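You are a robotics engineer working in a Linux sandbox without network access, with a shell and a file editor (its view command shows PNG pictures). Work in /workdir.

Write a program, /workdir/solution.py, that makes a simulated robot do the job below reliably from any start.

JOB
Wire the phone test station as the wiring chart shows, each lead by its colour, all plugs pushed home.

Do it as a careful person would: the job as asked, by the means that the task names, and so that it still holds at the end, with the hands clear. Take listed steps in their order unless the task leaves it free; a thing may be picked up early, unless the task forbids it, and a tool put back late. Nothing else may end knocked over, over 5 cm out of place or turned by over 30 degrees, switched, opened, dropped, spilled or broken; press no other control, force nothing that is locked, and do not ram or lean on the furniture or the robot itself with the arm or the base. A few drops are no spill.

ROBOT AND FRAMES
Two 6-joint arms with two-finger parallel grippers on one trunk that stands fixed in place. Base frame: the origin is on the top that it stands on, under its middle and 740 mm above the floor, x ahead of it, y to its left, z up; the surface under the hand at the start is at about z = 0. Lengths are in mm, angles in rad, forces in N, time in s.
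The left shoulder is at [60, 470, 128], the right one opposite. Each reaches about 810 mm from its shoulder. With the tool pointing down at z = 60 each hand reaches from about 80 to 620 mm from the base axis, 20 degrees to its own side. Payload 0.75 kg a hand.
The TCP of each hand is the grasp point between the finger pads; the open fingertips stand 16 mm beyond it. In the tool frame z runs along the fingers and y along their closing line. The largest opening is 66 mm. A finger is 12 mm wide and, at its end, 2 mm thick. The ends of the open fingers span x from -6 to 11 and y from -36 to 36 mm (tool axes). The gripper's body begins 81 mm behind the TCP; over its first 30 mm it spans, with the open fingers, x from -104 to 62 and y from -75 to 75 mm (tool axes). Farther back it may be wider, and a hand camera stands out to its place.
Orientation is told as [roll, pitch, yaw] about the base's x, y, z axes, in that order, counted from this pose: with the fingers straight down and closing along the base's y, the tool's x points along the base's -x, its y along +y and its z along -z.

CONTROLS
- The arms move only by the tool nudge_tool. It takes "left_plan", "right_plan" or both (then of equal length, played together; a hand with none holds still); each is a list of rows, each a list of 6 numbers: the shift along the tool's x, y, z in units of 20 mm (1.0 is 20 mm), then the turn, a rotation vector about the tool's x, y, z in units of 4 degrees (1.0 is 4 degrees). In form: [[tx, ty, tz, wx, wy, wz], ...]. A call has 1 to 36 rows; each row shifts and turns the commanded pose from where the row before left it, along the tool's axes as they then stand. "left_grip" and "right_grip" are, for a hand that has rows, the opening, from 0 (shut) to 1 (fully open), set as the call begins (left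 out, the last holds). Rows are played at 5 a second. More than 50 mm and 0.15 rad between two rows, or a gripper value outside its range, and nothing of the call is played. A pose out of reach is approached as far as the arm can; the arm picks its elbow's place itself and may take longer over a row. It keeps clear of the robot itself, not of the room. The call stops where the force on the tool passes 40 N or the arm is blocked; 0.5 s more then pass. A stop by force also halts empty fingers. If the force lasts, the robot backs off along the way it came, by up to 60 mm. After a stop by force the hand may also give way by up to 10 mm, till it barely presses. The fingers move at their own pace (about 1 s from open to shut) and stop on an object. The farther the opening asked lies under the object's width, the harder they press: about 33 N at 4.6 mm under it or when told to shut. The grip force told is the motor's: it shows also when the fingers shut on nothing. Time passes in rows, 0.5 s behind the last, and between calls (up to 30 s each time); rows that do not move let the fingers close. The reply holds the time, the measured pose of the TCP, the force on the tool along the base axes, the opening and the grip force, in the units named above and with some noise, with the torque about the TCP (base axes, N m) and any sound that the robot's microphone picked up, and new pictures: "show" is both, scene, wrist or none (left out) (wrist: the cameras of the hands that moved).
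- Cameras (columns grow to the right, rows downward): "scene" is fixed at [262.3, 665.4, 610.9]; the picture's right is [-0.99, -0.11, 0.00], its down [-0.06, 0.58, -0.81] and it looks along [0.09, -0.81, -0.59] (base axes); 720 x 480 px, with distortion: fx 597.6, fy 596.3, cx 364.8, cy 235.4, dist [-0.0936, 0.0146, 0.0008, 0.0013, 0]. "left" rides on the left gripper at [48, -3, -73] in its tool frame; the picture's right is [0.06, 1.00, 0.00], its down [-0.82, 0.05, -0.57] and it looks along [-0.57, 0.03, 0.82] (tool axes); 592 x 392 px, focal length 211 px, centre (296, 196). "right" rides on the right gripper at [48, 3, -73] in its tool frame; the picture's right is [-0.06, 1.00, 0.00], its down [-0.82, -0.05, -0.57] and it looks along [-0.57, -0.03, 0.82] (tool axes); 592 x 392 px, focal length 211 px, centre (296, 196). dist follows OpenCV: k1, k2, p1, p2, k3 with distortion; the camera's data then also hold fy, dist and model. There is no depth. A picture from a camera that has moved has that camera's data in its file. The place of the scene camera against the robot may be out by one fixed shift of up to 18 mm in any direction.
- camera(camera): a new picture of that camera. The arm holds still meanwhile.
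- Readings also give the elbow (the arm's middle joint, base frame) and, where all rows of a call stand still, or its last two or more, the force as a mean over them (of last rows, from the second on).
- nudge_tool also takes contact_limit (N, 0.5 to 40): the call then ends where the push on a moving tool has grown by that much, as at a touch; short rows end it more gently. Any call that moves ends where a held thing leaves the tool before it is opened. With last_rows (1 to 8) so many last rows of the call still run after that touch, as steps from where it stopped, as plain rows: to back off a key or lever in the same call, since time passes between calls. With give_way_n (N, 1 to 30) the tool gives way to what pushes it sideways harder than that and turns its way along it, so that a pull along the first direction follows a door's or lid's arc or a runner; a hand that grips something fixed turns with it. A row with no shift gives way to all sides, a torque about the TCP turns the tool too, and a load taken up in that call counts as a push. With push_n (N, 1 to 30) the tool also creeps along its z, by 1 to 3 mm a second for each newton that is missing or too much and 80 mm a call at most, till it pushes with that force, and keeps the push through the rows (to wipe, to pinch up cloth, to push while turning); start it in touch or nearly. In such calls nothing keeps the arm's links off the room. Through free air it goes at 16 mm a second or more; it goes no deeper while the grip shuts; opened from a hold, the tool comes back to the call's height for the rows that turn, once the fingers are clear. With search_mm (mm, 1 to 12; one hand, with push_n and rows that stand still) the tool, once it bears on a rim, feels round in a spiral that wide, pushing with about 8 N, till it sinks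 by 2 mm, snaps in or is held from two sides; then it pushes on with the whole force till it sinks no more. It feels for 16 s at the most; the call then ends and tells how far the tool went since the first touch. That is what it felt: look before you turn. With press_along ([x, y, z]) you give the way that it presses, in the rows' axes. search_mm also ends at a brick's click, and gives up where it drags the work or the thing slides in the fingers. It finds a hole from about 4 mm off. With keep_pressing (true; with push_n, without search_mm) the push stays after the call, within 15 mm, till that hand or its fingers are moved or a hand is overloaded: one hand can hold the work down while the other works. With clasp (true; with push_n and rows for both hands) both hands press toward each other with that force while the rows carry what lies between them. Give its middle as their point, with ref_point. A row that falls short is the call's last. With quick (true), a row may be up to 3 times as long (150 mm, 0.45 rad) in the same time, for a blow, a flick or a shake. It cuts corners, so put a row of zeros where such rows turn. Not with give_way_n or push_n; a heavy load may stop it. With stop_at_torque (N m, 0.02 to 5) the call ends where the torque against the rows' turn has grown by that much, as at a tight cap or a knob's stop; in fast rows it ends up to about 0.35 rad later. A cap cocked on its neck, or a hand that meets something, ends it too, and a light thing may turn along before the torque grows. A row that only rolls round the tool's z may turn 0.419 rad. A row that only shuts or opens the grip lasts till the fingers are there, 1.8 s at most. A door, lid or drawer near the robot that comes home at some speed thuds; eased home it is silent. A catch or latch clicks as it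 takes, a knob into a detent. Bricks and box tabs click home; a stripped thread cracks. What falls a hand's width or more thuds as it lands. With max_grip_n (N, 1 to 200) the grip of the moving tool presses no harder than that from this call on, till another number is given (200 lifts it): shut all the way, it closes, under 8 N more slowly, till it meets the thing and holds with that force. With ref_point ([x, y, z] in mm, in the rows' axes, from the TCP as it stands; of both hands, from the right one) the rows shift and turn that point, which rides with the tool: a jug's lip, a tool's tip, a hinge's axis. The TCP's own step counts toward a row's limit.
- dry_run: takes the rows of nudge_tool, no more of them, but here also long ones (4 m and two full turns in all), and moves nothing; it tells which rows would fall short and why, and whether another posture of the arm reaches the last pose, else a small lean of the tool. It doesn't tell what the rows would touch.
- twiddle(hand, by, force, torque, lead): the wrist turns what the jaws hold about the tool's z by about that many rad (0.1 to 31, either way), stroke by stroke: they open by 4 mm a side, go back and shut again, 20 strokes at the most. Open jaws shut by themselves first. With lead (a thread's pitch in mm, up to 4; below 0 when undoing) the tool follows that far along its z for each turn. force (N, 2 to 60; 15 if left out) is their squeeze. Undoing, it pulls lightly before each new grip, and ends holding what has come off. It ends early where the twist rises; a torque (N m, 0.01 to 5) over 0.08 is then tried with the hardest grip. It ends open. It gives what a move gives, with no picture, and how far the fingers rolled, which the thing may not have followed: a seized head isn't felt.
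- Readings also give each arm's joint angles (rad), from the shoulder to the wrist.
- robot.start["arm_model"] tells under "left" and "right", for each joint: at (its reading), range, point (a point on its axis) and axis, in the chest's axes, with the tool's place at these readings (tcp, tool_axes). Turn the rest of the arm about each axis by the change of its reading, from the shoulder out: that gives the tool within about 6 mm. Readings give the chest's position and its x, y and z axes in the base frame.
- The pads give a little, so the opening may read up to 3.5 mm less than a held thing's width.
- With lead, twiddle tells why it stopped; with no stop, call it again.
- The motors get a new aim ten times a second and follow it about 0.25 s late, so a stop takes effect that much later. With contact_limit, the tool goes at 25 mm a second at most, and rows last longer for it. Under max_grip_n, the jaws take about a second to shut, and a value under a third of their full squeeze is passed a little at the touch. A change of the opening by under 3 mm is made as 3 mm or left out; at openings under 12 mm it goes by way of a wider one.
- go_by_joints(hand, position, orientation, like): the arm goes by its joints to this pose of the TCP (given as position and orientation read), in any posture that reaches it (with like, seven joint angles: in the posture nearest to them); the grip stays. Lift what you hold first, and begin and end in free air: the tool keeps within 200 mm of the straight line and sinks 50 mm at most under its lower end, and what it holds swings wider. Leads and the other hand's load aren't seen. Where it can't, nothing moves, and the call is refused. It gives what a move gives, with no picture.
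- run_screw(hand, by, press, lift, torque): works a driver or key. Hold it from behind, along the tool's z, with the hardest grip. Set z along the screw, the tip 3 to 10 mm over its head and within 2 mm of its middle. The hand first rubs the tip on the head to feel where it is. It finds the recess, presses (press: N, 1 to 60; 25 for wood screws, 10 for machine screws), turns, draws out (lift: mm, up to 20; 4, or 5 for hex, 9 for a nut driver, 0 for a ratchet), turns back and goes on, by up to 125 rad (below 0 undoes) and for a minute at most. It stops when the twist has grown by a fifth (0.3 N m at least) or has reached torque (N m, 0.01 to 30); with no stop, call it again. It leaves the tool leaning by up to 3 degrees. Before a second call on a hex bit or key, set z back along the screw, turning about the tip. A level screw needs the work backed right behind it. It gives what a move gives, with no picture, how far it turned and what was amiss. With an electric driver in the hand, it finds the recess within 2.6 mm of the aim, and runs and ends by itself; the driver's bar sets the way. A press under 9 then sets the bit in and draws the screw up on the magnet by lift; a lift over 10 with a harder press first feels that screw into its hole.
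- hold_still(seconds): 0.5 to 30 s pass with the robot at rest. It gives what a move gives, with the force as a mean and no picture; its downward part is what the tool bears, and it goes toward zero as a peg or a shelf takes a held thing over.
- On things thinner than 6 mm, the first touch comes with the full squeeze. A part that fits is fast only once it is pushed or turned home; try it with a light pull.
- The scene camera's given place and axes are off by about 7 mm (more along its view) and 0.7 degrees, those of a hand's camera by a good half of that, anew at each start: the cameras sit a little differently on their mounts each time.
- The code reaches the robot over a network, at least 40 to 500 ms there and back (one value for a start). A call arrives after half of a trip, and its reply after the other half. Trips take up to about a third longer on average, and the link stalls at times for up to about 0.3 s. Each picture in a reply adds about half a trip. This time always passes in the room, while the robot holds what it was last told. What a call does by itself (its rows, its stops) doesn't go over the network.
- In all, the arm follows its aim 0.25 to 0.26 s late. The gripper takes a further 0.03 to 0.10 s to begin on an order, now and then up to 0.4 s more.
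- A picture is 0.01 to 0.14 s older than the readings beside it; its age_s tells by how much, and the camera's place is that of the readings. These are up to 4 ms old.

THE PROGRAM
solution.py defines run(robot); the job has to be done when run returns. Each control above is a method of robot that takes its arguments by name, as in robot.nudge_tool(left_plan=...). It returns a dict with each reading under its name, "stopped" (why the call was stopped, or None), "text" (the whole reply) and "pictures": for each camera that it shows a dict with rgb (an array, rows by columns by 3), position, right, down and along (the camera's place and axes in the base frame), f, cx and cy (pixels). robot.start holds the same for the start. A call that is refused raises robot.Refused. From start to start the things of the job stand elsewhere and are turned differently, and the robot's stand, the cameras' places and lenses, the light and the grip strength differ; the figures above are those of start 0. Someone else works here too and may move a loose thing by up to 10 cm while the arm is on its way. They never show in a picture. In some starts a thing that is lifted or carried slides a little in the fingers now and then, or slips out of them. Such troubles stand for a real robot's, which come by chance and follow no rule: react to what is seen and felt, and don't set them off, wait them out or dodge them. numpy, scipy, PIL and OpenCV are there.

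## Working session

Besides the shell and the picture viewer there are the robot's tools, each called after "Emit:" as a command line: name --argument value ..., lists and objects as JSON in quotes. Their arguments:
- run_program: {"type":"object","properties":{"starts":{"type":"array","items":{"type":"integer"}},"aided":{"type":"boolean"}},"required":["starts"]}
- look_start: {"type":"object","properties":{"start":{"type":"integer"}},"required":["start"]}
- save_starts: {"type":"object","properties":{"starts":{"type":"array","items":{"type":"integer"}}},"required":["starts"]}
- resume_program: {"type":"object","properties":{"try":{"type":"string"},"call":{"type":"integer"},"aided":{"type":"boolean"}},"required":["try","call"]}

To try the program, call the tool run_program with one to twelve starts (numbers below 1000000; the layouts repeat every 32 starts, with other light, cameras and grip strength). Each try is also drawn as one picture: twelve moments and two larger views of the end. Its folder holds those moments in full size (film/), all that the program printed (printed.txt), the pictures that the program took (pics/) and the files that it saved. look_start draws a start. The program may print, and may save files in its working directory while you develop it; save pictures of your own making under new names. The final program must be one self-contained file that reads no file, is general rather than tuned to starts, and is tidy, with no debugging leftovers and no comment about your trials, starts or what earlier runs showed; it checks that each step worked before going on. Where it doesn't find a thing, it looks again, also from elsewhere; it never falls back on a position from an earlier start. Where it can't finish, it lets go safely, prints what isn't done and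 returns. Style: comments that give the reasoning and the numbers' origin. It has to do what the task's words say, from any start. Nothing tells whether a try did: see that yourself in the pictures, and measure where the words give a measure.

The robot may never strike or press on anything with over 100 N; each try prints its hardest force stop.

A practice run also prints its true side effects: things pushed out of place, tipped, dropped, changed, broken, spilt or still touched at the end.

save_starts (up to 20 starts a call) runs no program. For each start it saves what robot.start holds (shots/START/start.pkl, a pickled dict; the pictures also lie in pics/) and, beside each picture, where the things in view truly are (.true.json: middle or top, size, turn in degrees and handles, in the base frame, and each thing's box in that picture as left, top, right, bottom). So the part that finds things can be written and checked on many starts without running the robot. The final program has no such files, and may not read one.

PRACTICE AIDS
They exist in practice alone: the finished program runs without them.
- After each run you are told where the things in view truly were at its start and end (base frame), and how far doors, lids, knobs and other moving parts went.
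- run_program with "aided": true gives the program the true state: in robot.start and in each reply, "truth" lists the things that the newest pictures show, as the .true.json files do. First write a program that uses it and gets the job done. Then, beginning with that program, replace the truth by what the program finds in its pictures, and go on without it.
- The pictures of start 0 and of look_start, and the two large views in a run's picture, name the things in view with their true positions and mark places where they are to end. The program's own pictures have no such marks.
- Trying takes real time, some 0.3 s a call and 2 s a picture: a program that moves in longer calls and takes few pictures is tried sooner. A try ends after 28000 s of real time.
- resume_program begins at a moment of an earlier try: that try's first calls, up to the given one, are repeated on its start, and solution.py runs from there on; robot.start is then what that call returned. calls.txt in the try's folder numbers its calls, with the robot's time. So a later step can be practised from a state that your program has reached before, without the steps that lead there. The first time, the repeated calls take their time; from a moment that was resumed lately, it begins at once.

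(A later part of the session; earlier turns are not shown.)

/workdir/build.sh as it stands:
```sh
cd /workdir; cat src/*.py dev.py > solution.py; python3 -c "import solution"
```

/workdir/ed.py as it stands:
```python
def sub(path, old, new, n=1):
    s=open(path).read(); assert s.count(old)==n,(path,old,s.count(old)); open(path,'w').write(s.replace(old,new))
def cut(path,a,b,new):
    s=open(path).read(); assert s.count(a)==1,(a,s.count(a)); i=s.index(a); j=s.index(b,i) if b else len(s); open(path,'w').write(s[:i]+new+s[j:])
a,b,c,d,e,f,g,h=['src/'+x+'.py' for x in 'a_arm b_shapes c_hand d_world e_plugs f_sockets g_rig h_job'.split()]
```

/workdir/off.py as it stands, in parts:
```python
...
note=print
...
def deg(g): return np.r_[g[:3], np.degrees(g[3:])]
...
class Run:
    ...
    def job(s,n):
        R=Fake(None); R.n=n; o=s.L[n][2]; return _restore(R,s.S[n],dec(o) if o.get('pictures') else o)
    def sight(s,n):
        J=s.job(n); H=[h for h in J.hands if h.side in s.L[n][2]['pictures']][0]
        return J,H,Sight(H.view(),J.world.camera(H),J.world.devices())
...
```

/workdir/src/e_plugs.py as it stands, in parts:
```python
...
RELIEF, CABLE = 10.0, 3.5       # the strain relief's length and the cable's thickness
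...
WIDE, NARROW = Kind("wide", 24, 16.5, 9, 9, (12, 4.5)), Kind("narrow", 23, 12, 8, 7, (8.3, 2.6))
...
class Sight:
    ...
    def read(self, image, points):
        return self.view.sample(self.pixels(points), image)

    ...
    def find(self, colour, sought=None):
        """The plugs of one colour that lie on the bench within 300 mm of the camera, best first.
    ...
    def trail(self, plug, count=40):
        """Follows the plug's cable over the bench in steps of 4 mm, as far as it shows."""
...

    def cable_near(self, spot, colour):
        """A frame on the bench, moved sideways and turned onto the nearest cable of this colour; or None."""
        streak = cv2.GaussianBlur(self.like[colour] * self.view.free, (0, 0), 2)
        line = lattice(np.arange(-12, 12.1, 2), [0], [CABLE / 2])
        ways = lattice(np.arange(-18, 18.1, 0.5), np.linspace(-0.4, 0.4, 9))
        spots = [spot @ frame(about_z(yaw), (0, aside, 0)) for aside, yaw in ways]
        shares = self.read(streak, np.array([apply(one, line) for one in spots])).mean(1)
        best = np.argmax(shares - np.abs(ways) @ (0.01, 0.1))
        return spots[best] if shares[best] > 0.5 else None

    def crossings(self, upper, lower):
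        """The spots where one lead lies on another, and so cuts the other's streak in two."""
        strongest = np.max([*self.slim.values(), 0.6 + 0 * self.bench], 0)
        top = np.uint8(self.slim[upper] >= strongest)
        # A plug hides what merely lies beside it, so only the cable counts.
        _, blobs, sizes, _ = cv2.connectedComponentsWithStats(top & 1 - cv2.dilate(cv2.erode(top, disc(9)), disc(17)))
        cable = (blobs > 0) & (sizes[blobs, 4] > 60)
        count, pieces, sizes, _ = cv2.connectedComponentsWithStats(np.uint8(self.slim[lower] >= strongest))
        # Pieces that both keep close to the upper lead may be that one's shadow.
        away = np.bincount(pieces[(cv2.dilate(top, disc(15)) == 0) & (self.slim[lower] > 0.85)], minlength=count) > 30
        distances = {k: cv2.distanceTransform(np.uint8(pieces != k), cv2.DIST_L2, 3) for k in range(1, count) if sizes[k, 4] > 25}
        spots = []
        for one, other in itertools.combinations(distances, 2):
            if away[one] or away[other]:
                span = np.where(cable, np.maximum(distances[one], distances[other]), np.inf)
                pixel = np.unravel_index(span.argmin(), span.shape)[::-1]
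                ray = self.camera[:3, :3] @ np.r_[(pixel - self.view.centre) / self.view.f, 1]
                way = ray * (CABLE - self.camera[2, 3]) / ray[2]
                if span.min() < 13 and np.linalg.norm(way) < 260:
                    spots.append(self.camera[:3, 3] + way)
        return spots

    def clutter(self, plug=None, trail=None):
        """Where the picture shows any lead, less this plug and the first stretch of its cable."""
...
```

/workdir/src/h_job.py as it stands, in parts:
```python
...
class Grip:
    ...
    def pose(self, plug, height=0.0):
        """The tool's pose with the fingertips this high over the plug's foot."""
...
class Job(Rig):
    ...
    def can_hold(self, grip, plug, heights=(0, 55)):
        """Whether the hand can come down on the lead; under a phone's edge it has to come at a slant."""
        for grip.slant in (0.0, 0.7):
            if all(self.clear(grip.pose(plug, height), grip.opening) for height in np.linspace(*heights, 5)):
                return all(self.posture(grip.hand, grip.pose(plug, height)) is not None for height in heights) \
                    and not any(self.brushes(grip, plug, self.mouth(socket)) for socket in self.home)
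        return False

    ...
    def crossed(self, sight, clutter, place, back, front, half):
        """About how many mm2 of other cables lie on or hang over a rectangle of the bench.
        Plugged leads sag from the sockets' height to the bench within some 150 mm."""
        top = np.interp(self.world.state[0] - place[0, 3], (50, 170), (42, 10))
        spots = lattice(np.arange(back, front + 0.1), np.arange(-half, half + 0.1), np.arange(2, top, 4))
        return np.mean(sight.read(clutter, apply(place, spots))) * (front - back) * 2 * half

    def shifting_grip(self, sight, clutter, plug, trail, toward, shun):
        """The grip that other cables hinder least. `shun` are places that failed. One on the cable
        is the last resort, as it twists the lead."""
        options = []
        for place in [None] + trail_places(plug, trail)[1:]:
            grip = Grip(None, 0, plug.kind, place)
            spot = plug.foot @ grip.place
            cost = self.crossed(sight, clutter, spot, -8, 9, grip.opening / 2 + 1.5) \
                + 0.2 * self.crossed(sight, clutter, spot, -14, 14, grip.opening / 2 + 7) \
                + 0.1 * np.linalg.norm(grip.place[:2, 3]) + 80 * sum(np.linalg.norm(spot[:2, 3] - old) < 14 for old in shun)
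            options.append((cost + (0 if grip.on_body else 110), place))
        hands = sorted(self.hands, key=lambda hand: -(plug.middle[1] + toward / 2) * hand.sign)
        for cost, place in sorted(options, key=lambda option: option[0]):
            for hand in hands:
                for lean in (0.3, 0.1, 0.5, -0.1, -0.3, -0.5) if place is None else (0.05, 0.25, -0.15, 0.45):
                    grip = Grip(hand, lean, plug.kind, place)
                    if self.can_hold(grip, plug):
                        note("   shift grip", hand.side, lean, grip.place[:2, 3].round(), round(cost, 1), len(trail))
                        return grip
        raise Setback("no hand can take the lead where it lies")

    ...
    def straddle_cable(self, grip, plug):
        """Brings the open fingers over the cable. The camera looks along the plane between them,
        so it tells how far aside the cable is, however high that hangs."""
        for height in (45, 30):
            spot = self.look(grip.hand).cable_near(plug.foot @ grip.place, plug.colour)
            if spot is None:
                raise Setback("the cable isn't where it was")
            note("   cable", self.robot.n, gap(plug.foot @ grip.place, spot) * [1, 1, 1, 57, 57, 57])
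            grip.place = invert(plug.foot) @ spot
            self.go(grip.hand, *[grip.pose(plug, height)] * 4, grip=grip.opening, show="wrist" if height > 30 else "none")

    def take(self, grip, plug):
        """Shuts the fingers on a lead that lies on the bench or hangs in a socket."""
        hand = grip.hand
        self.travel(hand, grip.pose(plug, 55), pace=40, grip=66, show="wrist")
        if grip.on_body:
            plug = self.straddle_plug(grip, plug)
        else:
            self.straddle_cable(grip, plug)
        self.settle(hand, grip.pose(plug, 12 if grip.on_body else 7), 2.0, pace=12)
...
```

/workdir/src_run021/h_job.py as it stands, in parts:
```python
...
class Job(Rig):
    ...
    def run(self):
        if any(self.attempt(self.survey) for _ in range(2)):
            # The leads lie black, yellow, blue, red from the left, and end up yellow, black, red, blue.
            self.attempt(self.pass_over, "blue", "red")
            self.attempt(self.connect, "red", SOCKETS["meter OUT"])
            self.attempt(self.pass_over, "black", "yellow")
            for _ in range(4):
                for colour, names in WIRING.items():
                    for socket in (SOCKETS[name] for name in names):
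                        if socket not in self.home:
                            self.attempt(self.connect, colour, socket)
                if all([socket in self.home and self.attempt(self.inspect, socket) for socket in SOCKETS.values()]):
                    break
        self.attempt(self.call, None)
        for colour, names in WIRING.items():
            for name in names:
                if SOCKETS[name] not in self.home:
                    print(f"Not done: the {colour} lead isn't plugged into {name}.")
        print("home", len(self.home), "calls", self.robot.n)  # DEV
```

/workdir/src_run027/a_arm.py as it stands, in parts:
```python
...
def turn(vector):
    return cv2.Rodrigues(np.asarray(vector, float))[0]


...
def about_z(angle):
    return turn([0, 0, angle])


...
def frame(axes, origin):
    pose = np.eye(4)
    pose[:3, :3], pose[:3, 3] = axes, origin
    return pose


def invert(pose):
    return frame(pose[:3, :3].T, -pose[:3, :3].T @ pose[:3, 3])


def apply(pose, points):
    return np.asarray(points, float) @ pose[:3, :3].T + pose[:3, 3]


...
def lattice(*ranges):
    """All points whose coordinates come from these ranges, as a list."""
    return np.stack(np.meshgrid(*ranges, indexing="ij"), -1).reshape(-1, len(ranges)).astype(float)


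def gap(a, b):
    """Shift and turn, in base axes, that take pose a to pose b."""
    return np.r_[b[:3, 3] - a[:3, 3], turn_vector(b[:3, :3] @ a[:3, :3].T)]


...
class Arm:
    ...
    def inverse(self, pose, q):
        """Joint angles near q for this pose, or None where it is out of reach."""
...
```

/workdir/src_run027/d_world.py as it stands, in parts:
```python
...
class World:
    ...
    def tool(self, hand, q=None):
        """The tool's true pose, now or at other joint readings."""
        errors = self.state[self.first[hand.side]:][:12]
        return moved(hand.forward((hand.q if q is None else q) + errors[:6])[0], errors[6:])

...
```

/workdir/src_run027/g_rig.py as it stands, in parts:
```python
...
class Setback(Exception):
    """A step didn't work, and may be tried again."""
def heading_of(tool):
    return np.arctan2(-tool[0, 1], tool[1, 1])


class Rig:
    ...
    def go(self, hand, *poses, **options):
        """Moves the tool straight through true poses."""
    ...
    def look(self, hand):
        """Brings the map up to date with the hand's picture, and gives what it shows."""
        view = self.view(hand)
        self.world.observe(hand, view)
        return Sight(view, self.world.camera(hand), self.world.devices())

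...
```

View /workdir/view/a.png

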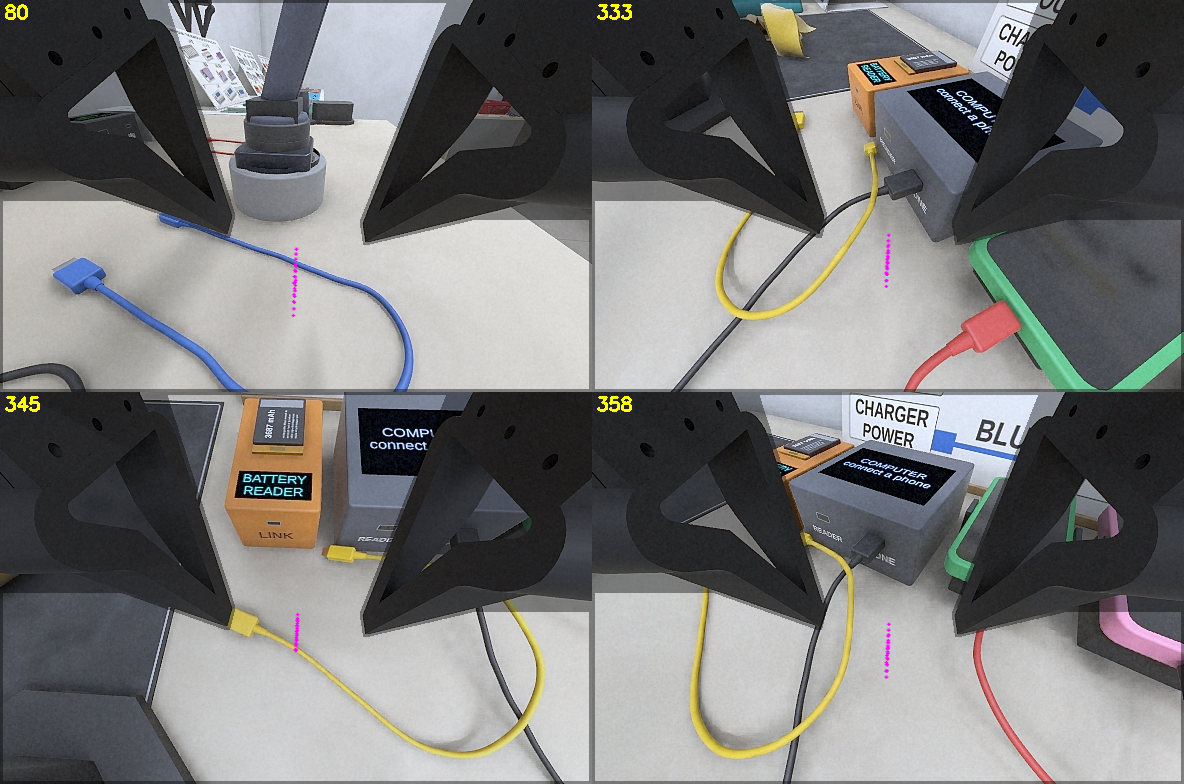

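```bash
cd /workdir; cat > e1.py <<'EOF'
from ed import *
sub(h,"(0.3, 0.1, 0.5, -0.1, -0.3, -0.5)","(0.3, 0.1, 0.5, -0.1, -0.35, -0.6)")
sub(h,'''            spot = plug.foot @ grip.place
            cost = self.crossed(''','''            spot = plug.foot @ grip.place
            if not grip.on_body and sight.cable_near(spot, plug.colour, 2) is None:
                continue
            cost = self.crossed(''')
cut(h,'''        for height in (45, 30):
            spot = self.look(grip.hand)''','''    def take(self''','''        for _ in range(4):
            old = plug.foot @ grip.place
            spot = self.look(grip.hand).cable_near(old, plug.colour, 40)
            if spot is None:
                break
            note("   cable", self.robot.n, gap(old, spot) * [1, 1, 1, 57, 57, 57])
            grip.place = invert(plug.foot) @ spot
            if not self.can_hold(grip, plug):
                break
            self.go(grip.hand, *[grip.pose(plug, 55)] * 4, grip=grip.opening, show="wrist")
            if np.linalg.norm(gap(old, spot)[:2]) < 4:
                return
        raise Setback("the cable isn't where it was")

''')
cut(e,'''    def cable_near(self''','''    def crossings(self''','''    def cable_near(self, spot, colour, reach):
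        """A frame on the bench, moved up to `reach` sideways and turned onto the nearest cable of this colour; or None."""
        streak = cv2.GaussianBlur(self.slim[colour], (0, 0), 1.2)
        line = lattice(np.arange(-10, 10.1, 2), [0], [CABLE / 2])
        ways = lattice(np.arange(-reach, reach + 0.1, 0.5), np.linspace(-0.6, 0.6, 13))
        spots = [spot @ frame(about_z(yaw), (0, aside, 0)) for aside, yaw in ways]
        shares = self.read(streak, np.array([apply(one, line) for one in spots])).mean(1)
        best = np.argmax(shares - np.abs(ways) @ (0.005, 0.1))
        return spots[best] if shares[best] > 0.6 else None

''')
EOF
python3 e1.py; sh build.sh; python3 - <<'EOF'
from off import *
R=Run(27,22)
for n,c in((80,'blue'),(333,'yellow'),(345,'yellow'),(358,'yellow')):
    J,H,S=R.sight(n); T=J.world.tool(H)
    spot=frame(about_z(heading_of(T)),(*apply(T,(6,0,15))[:2],0)); t=time.time()
    s=S.cable_near(spot,c,40); print(n,None if s is None else deg(gap(spot,s)),time.time()-t)
J,H,S=R.sight(79); p=[p for p in S.find('blue') if p.kind is NARROW][0]; tr=S.trail(p); cl=S.clutter(p,tr); t=time.time()
g=J.shifting_grip(S,cl,p,tr,-233,[]); print(time.time()-t)
EOF
```

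```text
80 None 0.03065776824951172
333 [-35.55  17.22   0.     0.     0.   -22.92] 0.030037879943847656
345 [-0.1 39.5  0.   0.   0.   0. ] 0.02969527244567871
358 [-14.01  25.96   0.     0.     0.     0.  ] 0.029610872268676758
   shift grip right -0.6 [-10.   0.] 1.0 41
0.10169553756713867
```

Emit:
run_program --starts '[54,23,24,57,26,27,28,29,62,31,44,43]' --aided true

```text
start 54: the program ran to its end; ended at 706 s after 336 calls; force stops 2, the hardest at 63 N; side effects: none; picture: runs/028_start54/film.png
truly, at the start (base frame, mm): yellow test lead middle [141.0, 118.0, 4.0]; wide yellow plug middle [243.0, 178.0, 5.0], turned -74.0 degrees; narrow yellow plug middle [261.0, 111.0, 4.0], turned -74.0 degrees; black test lead middle [111.0, 235.0, 2.0]; wide black plug middle [189.0, 328.0, 5.0], turned -56.0 degrees; narrow black plug middle [226.0, 269.0, 4.0], turned -56.0 degrees; red test lead middle [75.0, -163.0, 2.0]; wide red plug middle [193.0, -132.0, 5.0], turned -92.0 degrees; narrow red plug middle [189.0, -202.0, 4.0], turned -92.0 degrees; blue test lead middle [-13.0, 131.0, 2.0]; wide blue plug middle [108.0, 129.0, 5.0], turned -108.0 degrees; narrow blue plug middle [86.0, 62.0, 4.0], turned -108.0 degrees; yellow cloth middle [232.0, 673.0, 25.0], its own corners [[273.0, 561.0, 3.0], [257.0, 669.0, 11.0], [119.0, 748.0, 3.0], [317.0, 737.0, 3.0]], 27% lying open; wiring chart middle [527.0, 144.0, 162.0], turned -92.0 degrees
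truly, at the end (base frame, mm): yellow test lead middle [135.0, -111.0, 13.0]; wide yellow plug middle [261.0, -66.0, 5.0], turned -78.0 degrees; narrow yellow plug middle [182.0, -206.0, 10.0], turned -55.0 degrees; black test lead middle [174.0, 95.0, 21.0]; wide black plug middle [280.0, 192.0, 41.0], turned -90.0 degrees; narrow black plug middle [279.0, 0.0, 40.0], turned -90.0 degrees; red test lead middle [197.0, 3.0, 22.0]; wide red plug middle [280.0, -91.0, 40.0], turned -91.0 degrees; narrow red plug middle [279.0, 100.0, 40.0], turned -89.0 degrees; blue test lead middle [175.0, -182.0, 20.0]; wide blue plug middle [280.0, -215.0, 39.0], turned -91.0 degrees; narrow blue plug middle [279.0, -139.0, 40.0], turned -89.0 degrees; yellow cloth middle [232.0, 673.0, 25.0], its own corners [[273.0, 561.0, 3.0], [257.0, 669.0, 11.0], [119.0, 748.0, 3.0], [317.0, 737.0, 3.0]], 27% lying open; wiring chart middle [527.0, 144.0, 162.0], turned -92.0 degrees
Not done: the yellow lead isn't seen to be home in computer READER.
Not done: the yellow lead isn't seen to be home in battery reader LINK.
home 6 calls 336

start 23: the program ran to its end; ended at 695 s after 315 calls; force stops 0; side effects: none; picture: runs/028_start23/film.png
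truly, at the start (base frame, mm): yellow test lead middle [64.0, 101.0, 3.0]; wide yellow plug middle [184.0, 77.0, 5.0], turned -118.0 degrees; narrow yellow plug middle [148.0, 16.0, 5.0], turned -118.0 degrees; black test lead middle [108.0, 192.0, 2.0]; wide black plug middle [229.0, 202.0, 5.0], turned -102.0 degrees; narrow black plug middle [213.0, 134.0, 4.0], turned -102.0 degrees; red test lead middle [83.0, -267.0, 2.0]; wide red plug middle [164.0, -177.0, 5.0], turned -59.0 degrees; narrow red plug middle [199.0, -237.0, 4.0], turned -59.0 degrees; blue test lead middle [156.0, 9.0, 2.0]; wide blue plug middle [278.0, 10.0, 5.0], turned -107.0 degrees; narrow blue plug middle [256.0, -57.0, 4.0], turned -107.0 degrees; wiring chart middle [515.0, 5.0, 162.0], turned -95.0 degrees
truly, at the end (base frame, mm): yellow test lead middle [176.0, 183.0, 22.0]; wide yellow plug middle [280.0, 148.0, 40.0], turned -90.0 degrees; narrow yellow plug middle [279.0, 235.0, 40.0], turned -90.0 degrees; black test lead middle [173.0, -5.0, 21.0]; wide black plug middle [280.0, 92.0, 40.0], turned -90.0 degrees; narrow black plug middle [279.0, -100.0, 40.0], turned -90.0 degrees; red test lead middle [195.0, -99.0, 23.0]; wide red plug middle [281.0, -191.0, 40.0], turned -90.0 degrees; narrow red plug middle [279.0, 0.0, 40.0], turned -89.0 degrees; blue test lead middle [155.0, 7.0, 2.0]; wide blue plug middle [276.0, 10.0, 5.0], turned -104.0 degrees; narrow blue plug middle [256.0, -57.0, 4.0], turned -107.0 degrees
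Not done: the blue lead isn't seen to be home in charger POWER.
Not done: the blue lead isn't seen to be home in meter IN.
home 6 calls 315

start 24: the program ran to its end; ended at 1188 s after 480 calls; force stops 0; side effects: none; picture: runs/028_start24/film.png
truly, at the start (base frame, mm): yellow test lead middle [252.0, 36.0, 3.0]; wide yellow plug middle [330.0, 130.0, 5.0], turned -57.0 degrees; narrow yellow plug middle [368.0, 71.0, 4.0], turned -57.0 degrees; black test lead middle [243.0, 307.0, 2.0]; wide black plug middle [360.0, 269.0, 5.0], turned -125.0 degrees; narrow black plug middle [317.0, 214.0, 4.0], turned -125.0 degrees; red test lead middle [204.0, -233.0, 2.0]; wide red plug middle [286.0, -143.0, 5.0], turned -59.0 degrees; narrow red plug middle [321.0, -204.0, 4.0], turned -59.0 degrees; blue test lead middle [272.0, -54.0, 4.0]; wide blue plug middle [363.0, -6.0, 5.0], turned -60.0 degrees; narrow blue plug middle [397.0, -67.0, 4.0], turned -60.0 degrees; wiring chart middle [659.0, 72.0, 162.0], turned -92.0 degrees
truly, at the end (base frame, mm): yellow test lead middle [329.0, -19.0, 8.0]; wide yellow plug middle [349.0, 94.0, 6.0], turned -177.0 degrees; narrow yellow plug middle [366.0, 82.0, 5.0], turned 138.0 degrees; black test lead middle [324.0, 47.0, 20.0]; wide black plug middle [430.0, 142.0, 40.0], turned -88.0 degrees; narrow black plug middle [429.0, -50.0, 40.0], turned -90.0 degrees; red test lead middle [351.0, -64.0, 25.0]; wide red plug middle [430.0, -141.0, 40.0], turned -90.0 degrees; narrow red plug middle [429.0, 50.0, 40.0], turned -90.0 degrees; blue test lead middle [361.0, -169.0, 23.0]; wide blue plug middle [430.0, -265.0, 40.0], turned -92.0 degrees; narrow blue plug middle [429.0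, -189.0, 40.0], turned -90.0 degrees; yellow cloth middle [382.0, 623.0, 25.0], its own corners [[423.0, 511.0, 3.0], [407.0, 619.0, 11.0], [269.0, 698.0, 3.0], [467.0, 687.0, 3.0]], 27% lying open
Not done: the yellow lead isn't seen to be home in computer READER.
Not done: the yellow lead isn't seen to be home in battery reader LINK.
home 6 calls 480

start 57: the program ran to its end; ended at 587 s after 278 calls; force stops 0; side effects: none; picture: runs/028_start57/film.png
truly, at the start (base frame, mm): yellow test lead middle [145.0, 1.0, 2.0]; wide yellow plug middle [231.0, 87.0, 5.0], turned -62.0 degrees; narrow yellow plug middle [263.0, 25.0, 4.0], turned -62.0 degrees; black test lead middle [172.0, 160.0, 2.0]; wide black plug middle [254.0, 250.0, 5.0], turned -59.0 degrees; narrow black plug middle [289.0, 189.0, 4.0], turned -59.0 degrees; red test lead middle [56.0, -102.0, 2.0]; wide red plug middle [178.0, -100.0, 5.0], turned -106.0 degrees; narrow red plug middle [157.0, -167.0, 4.0], turned -106.0 degrees; blue test lead middle [168.0, -135.0, 5.0]; wide blue plug middle [268.0, -74.0, 5.0], turned -72.0 degrees; narrow blue plug middle [289.0, -141.0, 4.0], turned -72.0 degrees; wiring chart middle [551.0, -90.0, 162.0], turned -95.0 degrees
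truly, at the end (base frame, mm): yellow test lead middle [226.0, 190.0, 22.0]; wide yellow plug middle [330.0, 148.0, 40.0], turned -90.0 degrees; narrow yellow plug middle [329.0, 235.0, 40.0], turned -90.0 degrees; black test lead middle [224.0, -5.0, 19.0]; wide black plug middle [330.0, 92.0, 40.0], turned -90.0 degrees; narrow black plug middle [329.0, -100.0, 40.0], turned -91.0 degrees; red test lead middle [238.0, -99.0, 32.0]; wide red plug middle [330.0, -190.0, 40.0], turned -92.0 degrees; narrow red plug middle [329.0, 0.0, 40.0], turned -88.0 degrees; blue test lead middle [229.0, -280.0, 21.0]; wide blue plug middle [330.0, -315.0, 39.0], turned -90.0 degrees; narrow blue plug middle [329.0, -239.0, 40.0], turned -89.0 degrees; wiring chart middle [551.0, -90.0, 162.0], turned -95.0 degrees
home 8 calls 278

start 26: the program ran to its end; ended at 637 s after 319 calls; force stops 0; side effects: none; picture: runs/028_start26/film.png
truly, at the start (base frame, mm): yellow test lead middle [246.0, 4.0, 2.0]; wide yellow plug middle [333.0, 58.0, 5.0], turned -53.0 degrees; narrow yellow plug middle [374.0, 1.0, 4.0], turned -53.0 degrees; black test lead middle [217.0, 254.0, 2.0]; wide black plug middle [335.0, 225.0, 5.0], turned -121.0 degrees; narrow black plug middle [298.0, 165.0, 4.0], turned -121.0 degrees; red test lead middle [209.0, -231.0, 2.0]; wide red plug middle [327.0, -202.0, 5.0], turned -93.0 degrees; narrow red plug middle [322.0, -272.0, 4.0], turned -93.0 degrees; blue test lead middle [173.0, -58.0, 2.0]; wide blue plug middle [295.0, -62.0, 5.0], turned -109.0 degrees; narrow blue plug middle [271.0, -128.0, 4.0], turned -109.0 degrees; wiring chart middle [609.0, -51.0, 162.0], turned -87.0 degrees
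truly, at the end (base frame, mm): yellow test lead middle [315.0, 245.0, 23.0]; wide yellow plug middle [380.0, 148.0, 40.0], turned -90.0 degrees; narrow yellow plug middle [379.0, 235.0, 40.0], turned -90.0 degrees; black test lead middle [274.0, -4.0, 19.0]; wide black plug middle [380.0, 92.0, 39.0], turned -90.0 degrees; narrow black plug middle [379.0, -100.0, 40.0], turned -90.0 degrees; red test lead middle [294.0, -97.0, 25.0]; wide red plug middle [380.0, -191.0, 40.0], turned -91.0 degrees; narrow red plug middle [379.0, 0.0, 40.0], turned -90.0 degrees; blue test lead middle [276.0, -269.0, 22.0]; wide blue plug middle [380.0, -315.0, 40.0], turned -90.0 degrees; narrow blue plug middle [379.0, -239.0, 41.0], turned -90.0 degrees
home 8 calls 319

start 27: the program ran to its end; ended at 662 s after 324 calls; force stops 1, the hardest at 48 N; side effects: none; picture: runs/028_start27/film.png
truly, at the start (base frame, mm): yellow test lead middle [134.0, 40.0, 2.0]; wide yellow plug middle [242.0, 97.0, 5.0], turned -79.0 degrees; narrow yellow plug middle [254.0, 28.0, 4.0], turned -79.0 degrees; black test lead middle [149.0, 189.0, 2.0]; wide black plug middle [265.0, 225.0, 5.0], turned -90.0 degrees; narrow black plug middle [264.0, 155.0, 4.0], turned -90.0 degrees; red test lead middle [116.0, -234.0, 3.0]; wide red plug middle [222.0, -208.0, 5.0], turned -96.0 degrees; narrow red plug middle [239.0, -258.0, 4.0], turned -93.0 degrees; blue test lead middle [141.0, -136.0, 2.0]; wide blue plug middle [215.0, -38.0, 5.0], turned -54.0 degrees; narrow blue plug middle [253.0, -97.0, 4.0], turned -54.0 degrees; wiring chart middle [551.0, 85.0, 162.0], turned -90.0 degrees; yellow cloth middle [282.0, 623.0, 25.0], its own corners [[323.0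, 511.0, 3.0], [307.0, 619.0, 11.0], [169.0, 698.0, 3.0], [367.0, 687.0, 3.0]], 27% lying open
truly, at the end (base frame, mm): yellow test lead middle [226.0, 241.0, 22.0]; wide yellow plug middle [330.0, 198.0, 40.0], turned -90.0 degrees; narrow yellow plug middle [329.0, 285.0, 40.0], turned -90.0 degrees; black test lead middle [224.0, 48.0, 20.0]; wide black plug middle [330.0, 142.0, 40.0], turned -90.0 degrees; narrow black plug middle [329.0, -50.0, 40.0], turned -90.0 degrees; red test lead middle [244.0, -47.0, 26.0]; wide red plug middle [330.0, -141.0, 40.0], turned -91.0 degrees; narrow red plug middle [329.0, 50.0, 40.0], turned -90.0 degrees; blue test lead middle [228.0, -208.0, 20.0]; wide blue plug middle [330.0, -265.0, 40.0], turned -90.0 degrees; narrow blue plug middle [329.0, -189.0, 40.0], turned -90.0 degrees; yellow cloth middle [282.0, 623.0, 25.0], its own corners [[323.0, 511.0, 3.0], [307.0, 619.0, 11.0], [169.0, 698.0, 3.0], [367.0, 687.0, 3.0]], 27% lying open; wiring chart middle [551.0, 85.0, 162.0], turned -90.0 degrees
home 8 calls 324

start 28: the program ran to its end; ended at 700 s after 348 calls; force stops 0; side effects: none; picture: runs/028_start28/film.png
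truly, at the start (base frame, mm): yellow test lead middle [203.0, 24.0, 2.0]; wide yellow plug middle [314.0, 58.0, 5.0], turned -82.0 degrees; narrow yellow plug middle [322.0, -11.0, 4.0], turned -82.0 degrees; black test lead middle [189.0, 231.0, 2.0]; wide black plug middle [310.0, 228.0, 5.0], turned -108.0 degrees; narrow black plug middle [287.0, 162.0, 4.0], turned -108.0 degrees; red test lead middle [181.0, -276.0, 2.0]; wide red plug middle [262.0, -185.0, 5.0], turned -59.0 degrees; narrow red plug middle [298.0, -246.0, 4.0], turned -59.0 degrees; blue test lead middle [108.0, -83.0, 2.0]; wide blue plug middle [212.0, -21.0, 5.0], turned -76.0 degrees; narrow blue plug middle [228.0, -89.0, 4.0], turned -76.0 degrees; wiring chart middle [614.0, 31.0, 162.0], turned -90.0 degrees
truly, at the end (base frame, mm): yellow test lead middle [276.0, 198.0, 23.0]; wide yellow plug middle [380.0, 148.0, 40.0], turned -90.0 degrees; narrow yellow plug middle [379.0, 235.0, 40.0], turned -90.0 degrees; black test lead middle [274.0, -5.0, 21.0]; wide black plug middle [380.0, 92.0, 41.0], turned -90.0 degrees; narrow black plug middle [379.0, -100.0, 40.0], turned -91.0 degrees; red test lead middle [293.0, -99.0, 24.0]; wide red plug middle [380.0, -191.0, 40.0], turned -91.0 degrees; narrow red plug middle [379.0, 0.0, 40.0], turned -89.0 degrees; blue test lead middle [275.0, -272.0, 21.0]; wide blue plug middle [380.0, -315.0, 40.0], turned -91.0 degrees; narrow blue plug middle [379.0, -239.0, 40.0], turned -90.0 degrees; yellow cloth middle [332.0, 573.0, 25.0], its own corners [[373.0, 461.0, 3.0], [357.0, 569.0, 11.0], [219.0, 648.0, 3.0], [417.0, 637.0, 3.0]], 27% lying open
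home 8 calls 348

start 29: the program ran to its end; ended at 594 s after 283 calls; force stops 0; side effects: none; picture: runs/028_start29/film.png
truly, at the start (base frame, mm): yellow test lead middle [118.0, 81.0, 2.0]; wide yellow plug middle [235.0, 114.0, 5.0], turned -94.0 degrees; narrow yellow plug middle [232.0, 44.0, 4.0], turned -91.0 degrees; black test lead middle [131.0, 165.0, 2.0]; wide black plug middle [236.0, 224.0, 5.0], turned -77.0 degrees; narrow black plug middle [252.0, 156.0, 4.0], turned -79.0 degrees; red test lead middle [101.0, -133.0, 2.0]; wide red plug middle [201.0, -60.0, 5.0], turned -71.0 degrees; narrow red plug middle [219.0, -128.0, 4.0], turned -73.0 degrees; blue test lead middle [144.0, -58.0, 3.0]; wide blue plug middle [256.0, -15.0, 5.0], turned -85.0 degrees; narrow blue plug middle [262.0, -85.0, 4.0], turned -85.0 degrees; wiring chart middle [535.0, -21.0, 162.0], turned -93.0 degrees; yellow cloth middle [281.0, 623.0, 25.0], its own corners [[323.0, 511.0, 3.0], [307.0, 619.0, 11.0], [169.0, 698.0, 3.0], [367.0, 687.0, 3.0]], 27% lying open
truly, at the end (base frame, mm): yellow test lead middle [225.0, 243.0, 21.0]; wide yellow plug middle [330.0, 198.0, 40.0], turned -90.0 degrees; narrow yellow plug middle [329.0, 285.0, 40.0], turned -90.0 degrees; black test lead middle [224.0, 45.0, 20.0]; wide black plug middle [330.0, 142.0, 40.0], turned -90.0 degrees; narrow black plug middle [329.0, -50.0, 40.0], turned -90.0 degrees; red test lead middle [239.0, -48.0, 32.0]; wide red plug middle [330.0, -141.0, 40.0], turned -90.0 degrees; narrow red plug middle [329.0, 50.0, 41.0], turned -90.0 degrees; blue test lead middle [226.0, -232.0, 20.0]; wide blue plug middle [331.0, -265.0, 40.0], turned -90.0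 degrees; narrow blue plug middle [329.0, -189.0, 40.0], turned -90.0 degrees
home 8 calls 283

start 62: the program ran to its end; ended at 807 s after 373 calls; force stops 0; side effects: none; picture: runs/028_start62/film.png
truly, at the start (base frame, mm): yellow test lead middle [183.0, 109.0, 2.0]; wide yellow plug middle [305.0, 110.0, 5.0], turned -107.0 degrees; narrow yellow plug middle [284.0, 43.0, 4.0], turned -107.0 degrees; black test lead middle [186.0, 266.0, 3.0]; wide black plug middle [304.0, 241.0, 5.0], turned -121.0 degrees; narrow black plug middle [268.0, 181.0, 4.0], turned -121.0 degrees; red test lead middle [131.0, -161.0, 3.0]; wide red plug middle [232.0, -94.0, 5.0], turned -73.0 degrees; narrow red plug middle [251.0, -161.0, 4.0], turned -73.0 degrees; blue test lead middle [191.0, -98.0, 2.0]; wide blue plug middle [288.0, -24.0, 5.0], turned -70.0 degrees; narrow blue plug middle [311.0, -90.0, 4.0], turned -70.0 degrees; wiring chart middle [619.0, -10.0, 162.0], turned -92.0 degrees
truly, at the end (base frame, mm): yellow test lead middle [277.0, 185.0, 21.0]; wide yellow plug middle [380.0, 148.0, 40.0], turned -91.0 degrees; narrow yellow plug middle [379.0, 235.0, 41.0], turned -90.0 degrees; black test lead middle [274.0, -6.0, 21.0]; wide black plug middle [380.0, 92.0, 41.0], turned -90.0 degrees; narrow black plug middle [379.0, -100.0, 40.0], turned -90.0 degrees; red test lead middle [296.0, -96.0, 22.0]; wide red plug middle [380.0, -191.0, 40.0], turned -91.0 degrees; narrow red plug middle [379.0, 0.0, 40.0], turned -89.0 degrees; blue test lead middle [275.0, -283.0, 20.0]; wide blue plug middle [380.0, -315.0, 39.0], turned -90.0 degrees; narrow blue plug middle [379.0, -239.0, 40.0], turned -89.0 degrees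; yellow cloth middle [332.0, 573.0, 25.0], its own corners [[373.0, 461.0, 3.0], [357.0, 569.0, 11.0], [219.0, 648.0, 3.0], [417.0, 637.0, 3.0]], 27% lying open
home 8 calls 373

start 31: the program ran to its end; ended at 696 s after 288 calls; force stops 0; side effects: none; picture: runs/028_start31/film.png
truly, at the start (base frame, mm): yellow test lead middle [173.0, 52.0, 2.0]; wide yellow plug middle [294.0, 67.0, 5.0], turned -100.0 degrees; narrow yellow plug middle [281.0, -2.0, 4.0], turned -100.0 degrees; black test lead middle [173.0, 151.0, 2.0]; wide black plug middle [287.0, 195.0, 5.0], turned -86.0 degrees; narrow black plug middle [291.0, 125.0, 4.0], turned -86.0 degrees; red test lead middle [87.0, -132.0, 3.0]; wide red plug middle [203.0, -99.0, 5.0], turned -91.0 degrees; narrow red plug middle [202.0, -169.0, 4.0], turned -91.0 degrees; blue test lead middle [183.0, -98.0, 10.0]; wide blue plug middle [270.0, -46.0, 5.0], turned -64.0 degrees; narrow blue plug middle [300.0, -109.0, 4.0], turned -64.0 degrees; wiring chart middle [605.0, 54.0, 162.0], turned -87.0 degrees
truly, at the end (base frame, mm): yellow test lead middle [276.0, 183.0, 21.0]; wide yellow plug middle [380.0, 148.0, 40.0], turned -90.0 degrees; narrow yellow plug middle [379.0, 235.0, 40.0], turned -89.0 degrees; black test lead middle [274.0, -5.0, 21.0]; wide black plug middle [380.0, 92.0, 41.0], turned -90.0 degrees; narrow black plug middle [379.0, -100.0, 40.0], turned -90.0 degrees; red test lead middle [289.0, -96.0, 32.0]; wide red plug middle [380.0, -191.0, 41.0], turned -90.0 degrees; narrow red plug middle [379.0, 0.0, 40.0], turned -88.0 degrees; blue test lead middle [290.0, -261.0, 29.0]; wide blue plug middle [380.0, -315.0, 40.0], turned -90.0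 degrees; narrow blue plug middle [379.0, -239.0, 40.0], turned -90.0 degrees; yellow cloth middle [332.0, 573.0, 25.0], its own corners [[373.0, 461.0, 3.0], [357.0, 569.0, 11.0], [219.0, 648.0, 3.0], [417.0, 637.0, 3.0]], 27% lying open
home 8 calls 288

start 44: the program ran to its end; ended at 907 s after 444 calls; force stops 1, the hardest at 40 N; side effects: none; picture: runs/028_start44/film.png
truly, at the start (base frame, mm): yellow test lead middle [269.0, 45.0, 3.0]; wide yellow plug middle [385.0, 6.0, 5.0], turned -126.0 degrees; narrow yellow plug middle [342.0, -50.0, 4.0], turned -125.0 degrees; black test lead middle [278.0, 125.0, 3.0]; wide black plug middle [368.0, 205.0, 5.0], turned -65.0 degrees; narrow black plug middle [398.0, 142.0, 4.0], turned -65.0 degrees; red test lead middle [165.0, -195.0, 2.0]; wide red plug middle [281.0, -231.0, 5.0], turned -124.0 degrees; narrow red plug middle [240.0, -289.0, 4.0], turned -124.0 degrees; blue test lead middle [217.0, -77.0, 2.0]; wide blue plug middle [335.0, -103.0, 5.0], turned -119.0 degrees; narrow blue plug middle [300.0, -164.0, 4.0], turned -119.0 degrees; wiring chart middle [667.0, -74.0, 162.0], turned -91.0 degrees
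truly, at the end (base frame, mm): yellow test lead middle [326.0, 145.0, 23.0]; wide yellow plug middle [430.0, 98.0, 40.0], turned -91.0 degrees; narrow yellow plug middle [429.0, 185.0, 40.0], turned -90.0 degrees; black test lead middle [324.0, -52.0, 28.0]; wide black plug middle [430.0, 42.0, 41.0], turned -90.0 degrees; narrow black plug middle [429.0, -149.0, 40.0], turned -93.0 degrees; red test lead middle [345.0, -137.0, 26.0]; wide red plug middle [430.0, -240.0, 39.0], turned -94.0 degrees; narrow red plug middle [429.0, -50.0, 39.0], turned -90.0 degrees; blue test lead middle [325.0, -324.0, 22.0]; wide blue plug middle [431.0, -365.0, 40.0], turned -90.0 degrees; narrow blue plug middle [429.0, -289.0, 40.0], turned -90.0 degrees; yellow cloth middle [381.0, 523.0, 25.0], its own corners [[423.0, 411.0, 3.0], [407.0, 519.0, 11.0], [269.0, 598.0, 3.0], [467.0, 587.0, 3.0]], 27% lying open
home 8 calls 444

start 43: the program ran to its end; ended at 684 s after 328 calls; force stops 0; side effects: none; picture: runs/028_start43/film.png
truly, at the start (base frame, mm): yellow test lead middle [181.0, 160.0, 2.0]; wide yellow plug middle [297.0, 125.0, 5.0], turned -123.0 degrees; narrow yellow plug middle [258.0, 67.0, 4.0], turned -124.0 degrees; black test lead middle [135.0, 269.0, 2.0]; wide black plug middle [254.0, 295.0, 5.0], turned -94.0 degrees; narrow black plug middle [247.0, 225.0, 4.0], turned -94.0 degrees; red test lead middle [118.0, -177.0, 3.0]; wide red plug middle [236.0, -167.0, 5.0], turned -99.0 degrees; narrow red plug middle [229.0, -229.0, 4.0], turned -102.0 degrees; blue test lead middle [127.0, -91.0, 4.0]; wide blue plug middle [224.0, -19.0, 5.0], turned -69.0 degrees; narrow blue plug middle [248.0, -84.0, 4.0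], turned -71.0 degrees; wiring chart middle [534.0, 56.0, 162.0], turned -90.0 degrees
truly, at the end (base frame, mm): yellow test lead middle [226.0, 242.0, 22.0]; wide yellow plug middle [330.0, 198.0, 40.0], turned -91.0 degrees; black test lead middle [224.0, 46.0, 20.0]; wide black plug middle [330.0, 142.0, 40.0], turned -90.0 degrees; narrow black plug middle [329.0, -50.0, 40.0], turned -90.0 degrees; red test lead middle [244.0, -47.0, 26.0]; wide red plug middle [330.0, -141.0, 40.0], turned -91.0 degrees; narrow red plug middle [329.0, 50.0, 40.0], turned -90.0 degrees; blue test lead middle [225.0, -223.0, 20.0]; wide blue plug middle [330.0, -265.0, 40.0], turned -91.0 degrees; narrow blue plug middle [329.0, -189.0, 40.0], turned -90.0 degrees; yellow cloth middle [282.0, 623.0, 25.0], its own corners [[323.0, 511.0, 3.0], [307.0, 619.0, 11.0], [169.0, 698.0, 3.0], [367.0, 687.0, 3.0]], 27% lying open
home 8 calls 328
```

```bash
cd /workdir; cp -r src src_run028; python3 sm.py 028 54 23 24 27 44 | sed 's/| I [0-9]* PHONE[^|]*//g'
```

```text
== 23 | S yellow/blue| PASS yellow black 239| 21 Y>READER c0 P shift| 37 Y>battery c63 P shift| PASS blue red -269 !61 right hand out of reach, approached as| 62 R>OUT c0 +| 86 R>green c0 + !114 right hand out of reach, approached as| 118 K>pink c2 shift| 134 K>pink c0 +| 163 K>PHONE c6 - +| 200 Y>battery c1 +| 227 Y>READER c132 + !264 right hand out of reach, approached as !278 right hand out of reach, approached as !292 right hand out of reach, approached as !306 right hand out of reach, approached as
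== 24 | S black/yellow yellow/blue blue/yellow shift| S black/yellow yellow/blue blue/yellow shift| S yellow/blue blue/yellow black/yellow| PASS blue red -238| 54 B>IN c0 P shift| 72 B>POWER c0 +| 98 R>OUT c139 w16.9| 112 R>OUT c120 w17.2| 126 R>OUT c153 - - + !186 left hand out of reach, approached as !212 right hand out of reach, approached as| 216 K>pink c0 shift| 235 K>pink c0 shift| 252 K>pink c0 +| 276 K>PHONE c0 +| 300 R>green c120 shift| 315 R>green c199 +| 341 B>IN c0 +| I 367 OUT 0.98 1.5 -3 !383 left hand out of reach, approached as| I 387 pink 0.4 -2.4 0| I 388 pink 0.28 -2.9 0| I 390 OUT 0.98 1.6 -3 !416 right hand out of reach, approached as| I 422 OUT 0.98 1.7 -3 !451 left hand out of reach, approached as !472 left hand out of reach, approached as
== 27 | S | PASS blue red -293| 20 B>IN c0 P shift| 38 B>POWER c0 P shift| 54 R>OUT c0 +| PASS black yellow -5| 81 K>pink c0 +| 111 K>PHONE c0 P shift| 130 Y>READER c0 +| 152 Y>battery c0 +| 175 K>PHONE c0 +| 201 R>green c0 - +| 237 B>IN c123 !243 stopped in row 4 (right hand): the| 246 B>IN c74 shift-CABLE w2.9 !253 right hand out of reach, approached as| 257 B>IN c131 shift-CABLE w2.3| 270 B>IN c0 +| 292 B>POWER c0 +
== 44 | S black/yellow yellow/black shift| 21 Y>READER c0 UNLINK| S black/yellow| PASS blue red -324| 48 B>IN c0 P shift| 65 B>POWER c0 - +| 108 R>OUT c0 +| PASS black yellow -86| 140 K>pink c0 shift| 158 K>pink c0 w12.8| 173 K>pink c0 w6.8| 188 K>pink c0 +| 218 K>PHONE c58 P shift w17.6| 237 Y>READER c0 +| 264 Y>battery c0 +| 291 K>PHONE c0 w17.6| 305 K>PHONE c0 w16.6 !313 stopped in row 6 (left hand): the| 318 K>PHONE c0 w17.8| 334 K>PHONE c0 w17.5| 348 K>PHONE c0 +| 384 R>green c63 +| 408 B>IN c0 +| I 441 OUT 0.97 1.5 -5
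== 54 | S yellow/blue yellow/black| PASS yellow black 368 !24 left hand out of reach, approached as| PASS blue red -233| 31 B>IN c114 P shift !44 stopped in row 4 (right hand): the| 54 B>POWER c0 P shift| 71 R>OUT c2 +| 96 R>green c0 shift| 113 R>green c0 +| 138 B>POWER c0 +| 163 B>IN c0 +| 190 K>pink c0 +| 213 K>PHONE c0 - + !259 left hand out of reach, approached as
```

```bash
cd /workdir; grep -B3 -m1 "SETBACK 61" runs/028_start23/notes.txt | cut -c1-250; grep -B3 -m1 "SETBACK 24" runs/028_start54/notes.txt| cut -c1-250; grep -B3 -m1 "SETBACK 186" runs/028_start24/notes.txt| cut -c1-250; grep -h "SETBACK" runs/028_start{54,27,44}/notes.txt | cut -c1-250; python3 - <<'EOF'
from off import *
for s,n in ((23,61),(54,24),(24,186),(24,212),(27,253)):
    R=Run(28,s); J0=R.job(n-1); J=R.job(n); name,k,o=R.L[n]
    side='left' if 'left_plan' in k else 'right'; H0=[h for h in J0.hands if h.side==side][0]; H=[h for h in J.hands if h.side==side][0]
    rows=np.array(k[side+'_plan']); aim=H0.aim; q=H0.q; qs=[]
    for r in rows:
        aim=aim@frame(turn(np.radians(4*r[3:])),20*r[:3]); q2=H0.inverse(aim,q); qs.append(q2); q=q if q2 is None else q2
    print(s,n,side,len(rows),[ (kk,o[kk]) for kk in o if 'out of reach' in kk])
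    print('  from',H0.pose[:3,3],H0.q,'\n  to',aim[:3,3],qs[-1],'\n  got',H.pose[:3,3],H.q, 'q range',np.min(qs,0),np.max(qs,0))
EOF
```

```text
   look 58 right [ 183. -461.] (15, 15)
   look 59 right [ 183. -161.] (139, 158)
   look 60 right [  63. -311.] (49, 49)
SETBACK 61 right hand out of reach, approached as far as the arm can
      saw yellow narrow [235. 178.] 10 0.31
   look 22 left [219. 429.] (34, 41)
   look 23 left [ 99. 279.] (41, 46)
SETBACK 24 left hand out of reach, approached as far as the arm can
      saw yellow wide [302. -34.] 90 0.51
   look 184 left [230.  67.] (38, 38)
   look 185 left [110. 217.] (0, 0)
SETBACK 186 left hand out of reach, approached as far as the arm can
SETBACK 24 left hand out of reach, approached as far as the arm can
SETBACK 44 stopped in row 4 (right hand): the force on the tool passed its limit at 63 N (the readings are from after the stop); the commanded pose is now the measured one
SETBACK 259 left hand out of reach, approached as far as the arm can
SETBACK 275 left hand out of reach, approached as far as the arm can
SETBACK 292 left hand out of reach, approached as far as the arm can
SETBACK 309 left hand out of reach, approached as far as the arm can
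SETBACK 326 left hand out of reach, approached as far as the arm can
SETBACK 243 stopped in row 4 (right hand): the force on the tool passed its limit at 48 N (the readings are from after the stop); the commanded pose is now the measured one
SETBACK 253 right hand out of reach, approached as far as the arm can
SETBACK 313 stopped in row 6 (left hand): the held thing left the tool; the commanded pose is now the measured one
23 61 right 11 [('right hand out of reach, approached as far as the arm can', "row 4 (row 4: the arm would meet the robot's body; short by 5.0 mm and 0.0 rad)")]
  from [  70.9 -315.6   99.2] [ 1.17 -0.55  2.54  0.26  1.27  1.09] 
  to [  95.82 -464.68   95.56] [ 0.05 -0.61  2.68  0.02  1.63  0.07] 
  got [  83.  -365.   109.7] [ 0.84 -0.69  2.6   0.27  1.47  0.8 ] q range [ 0.05 -0.72  2.51  0.02  1.31  0.07] [ 1.18 -0.57  2.68  0.28  1.69  1.11]
54 24 left 9 [('left hand out of reach, approached as far as the arm can', "row 5 (row 5: the arm would meet the robot's body; short by 9.0 mm and 0.0 rad)")]
  from [104.4 276.5  89.8] [ 1.03 -0.35  2.45  0.34  1.19  0.96] 
  to [108.11 418.86  89.33] [ 0.3  -0.77  2.7   0.17  1.49  0.32] 
  got [108.4 373.9 113.9] [ 0.63 -0.71  2.59  0.25  1.47  0.64] q range [ 0.3  -0.82  2.38  0.17  1.29  0.32] [ 1.03 -0.4   2.7   0.34  1.58  0.98]
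24 186 left 7 [('left hand out of reach, approached as far as the arm can', "row 6 (row 6: the arm would meet the robot's body; short by 3.0 mm and 0.0 rad)")]
  from [122.6 224.2 100.5] [ 1.12 -0.15  2.22  0.27  1.24  1.  ] 
  to [116.27 376.32  98.94] [ 0.69 -0.6   2.59  0.19  1.43  0.63] 
  got [115.3 375.6 104.3] [ 0.69 -0.63  2.58  0.19  1.44  0.63] q range [ 0.69 -0.64  2.19  0.18  1.28  0.63] [ 1.12 -0.19  2.59  0.27  1.47  1.01]
24 212 right 6 [('right hand out of reach, approached as far as the arm can', "row 5 (row 5: the arm would meet the robot's body; short by 5.0 mm and 0.0 rad)")]
  from [ 271.1 -407.6   95.2] [ 0.22 -0.14  2.22  0.08  1.36  0.25] 
  to [ 151.82 -412.32   94.47] [ 0.37 -0.54  2.56  0.1   1.43  0.4 ] 
  got [ 151.7 -413.7  103.7] [ 0.35 -0.57  2.55  0.11  1.46  0.38] q range [ 0.22 -0.58  2.17  0.06  1.43  0.27] [ 0.37 -0.17  2.56  0.1   1.5   0.42]
27 253 right 9 [('right hand out of reach, approached as far as the arm can', "row 5 (row 5: the arm would meet the robot's body; short by 9.0 mm and 0.0 rad)")]
  from [ 198.4 -355.4   16. ] [ 0.67 -0.18  2.57  0.03  0.89  0.32] 
  to [ 156.84 -365.71   73.92] [ 0.78 -0.51  2.59  0.03  1.18  0.45] 
  got [ 163.5 -364.5   26.6] [ 0.76 -0.34  2.67  0.04  0.95  0.4 ] q range [ 0.67 -0.51  2.56  0.03  0.91  0.32] [ 0.78 -0.2   2.7   0.05  1.18  0.45]
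```

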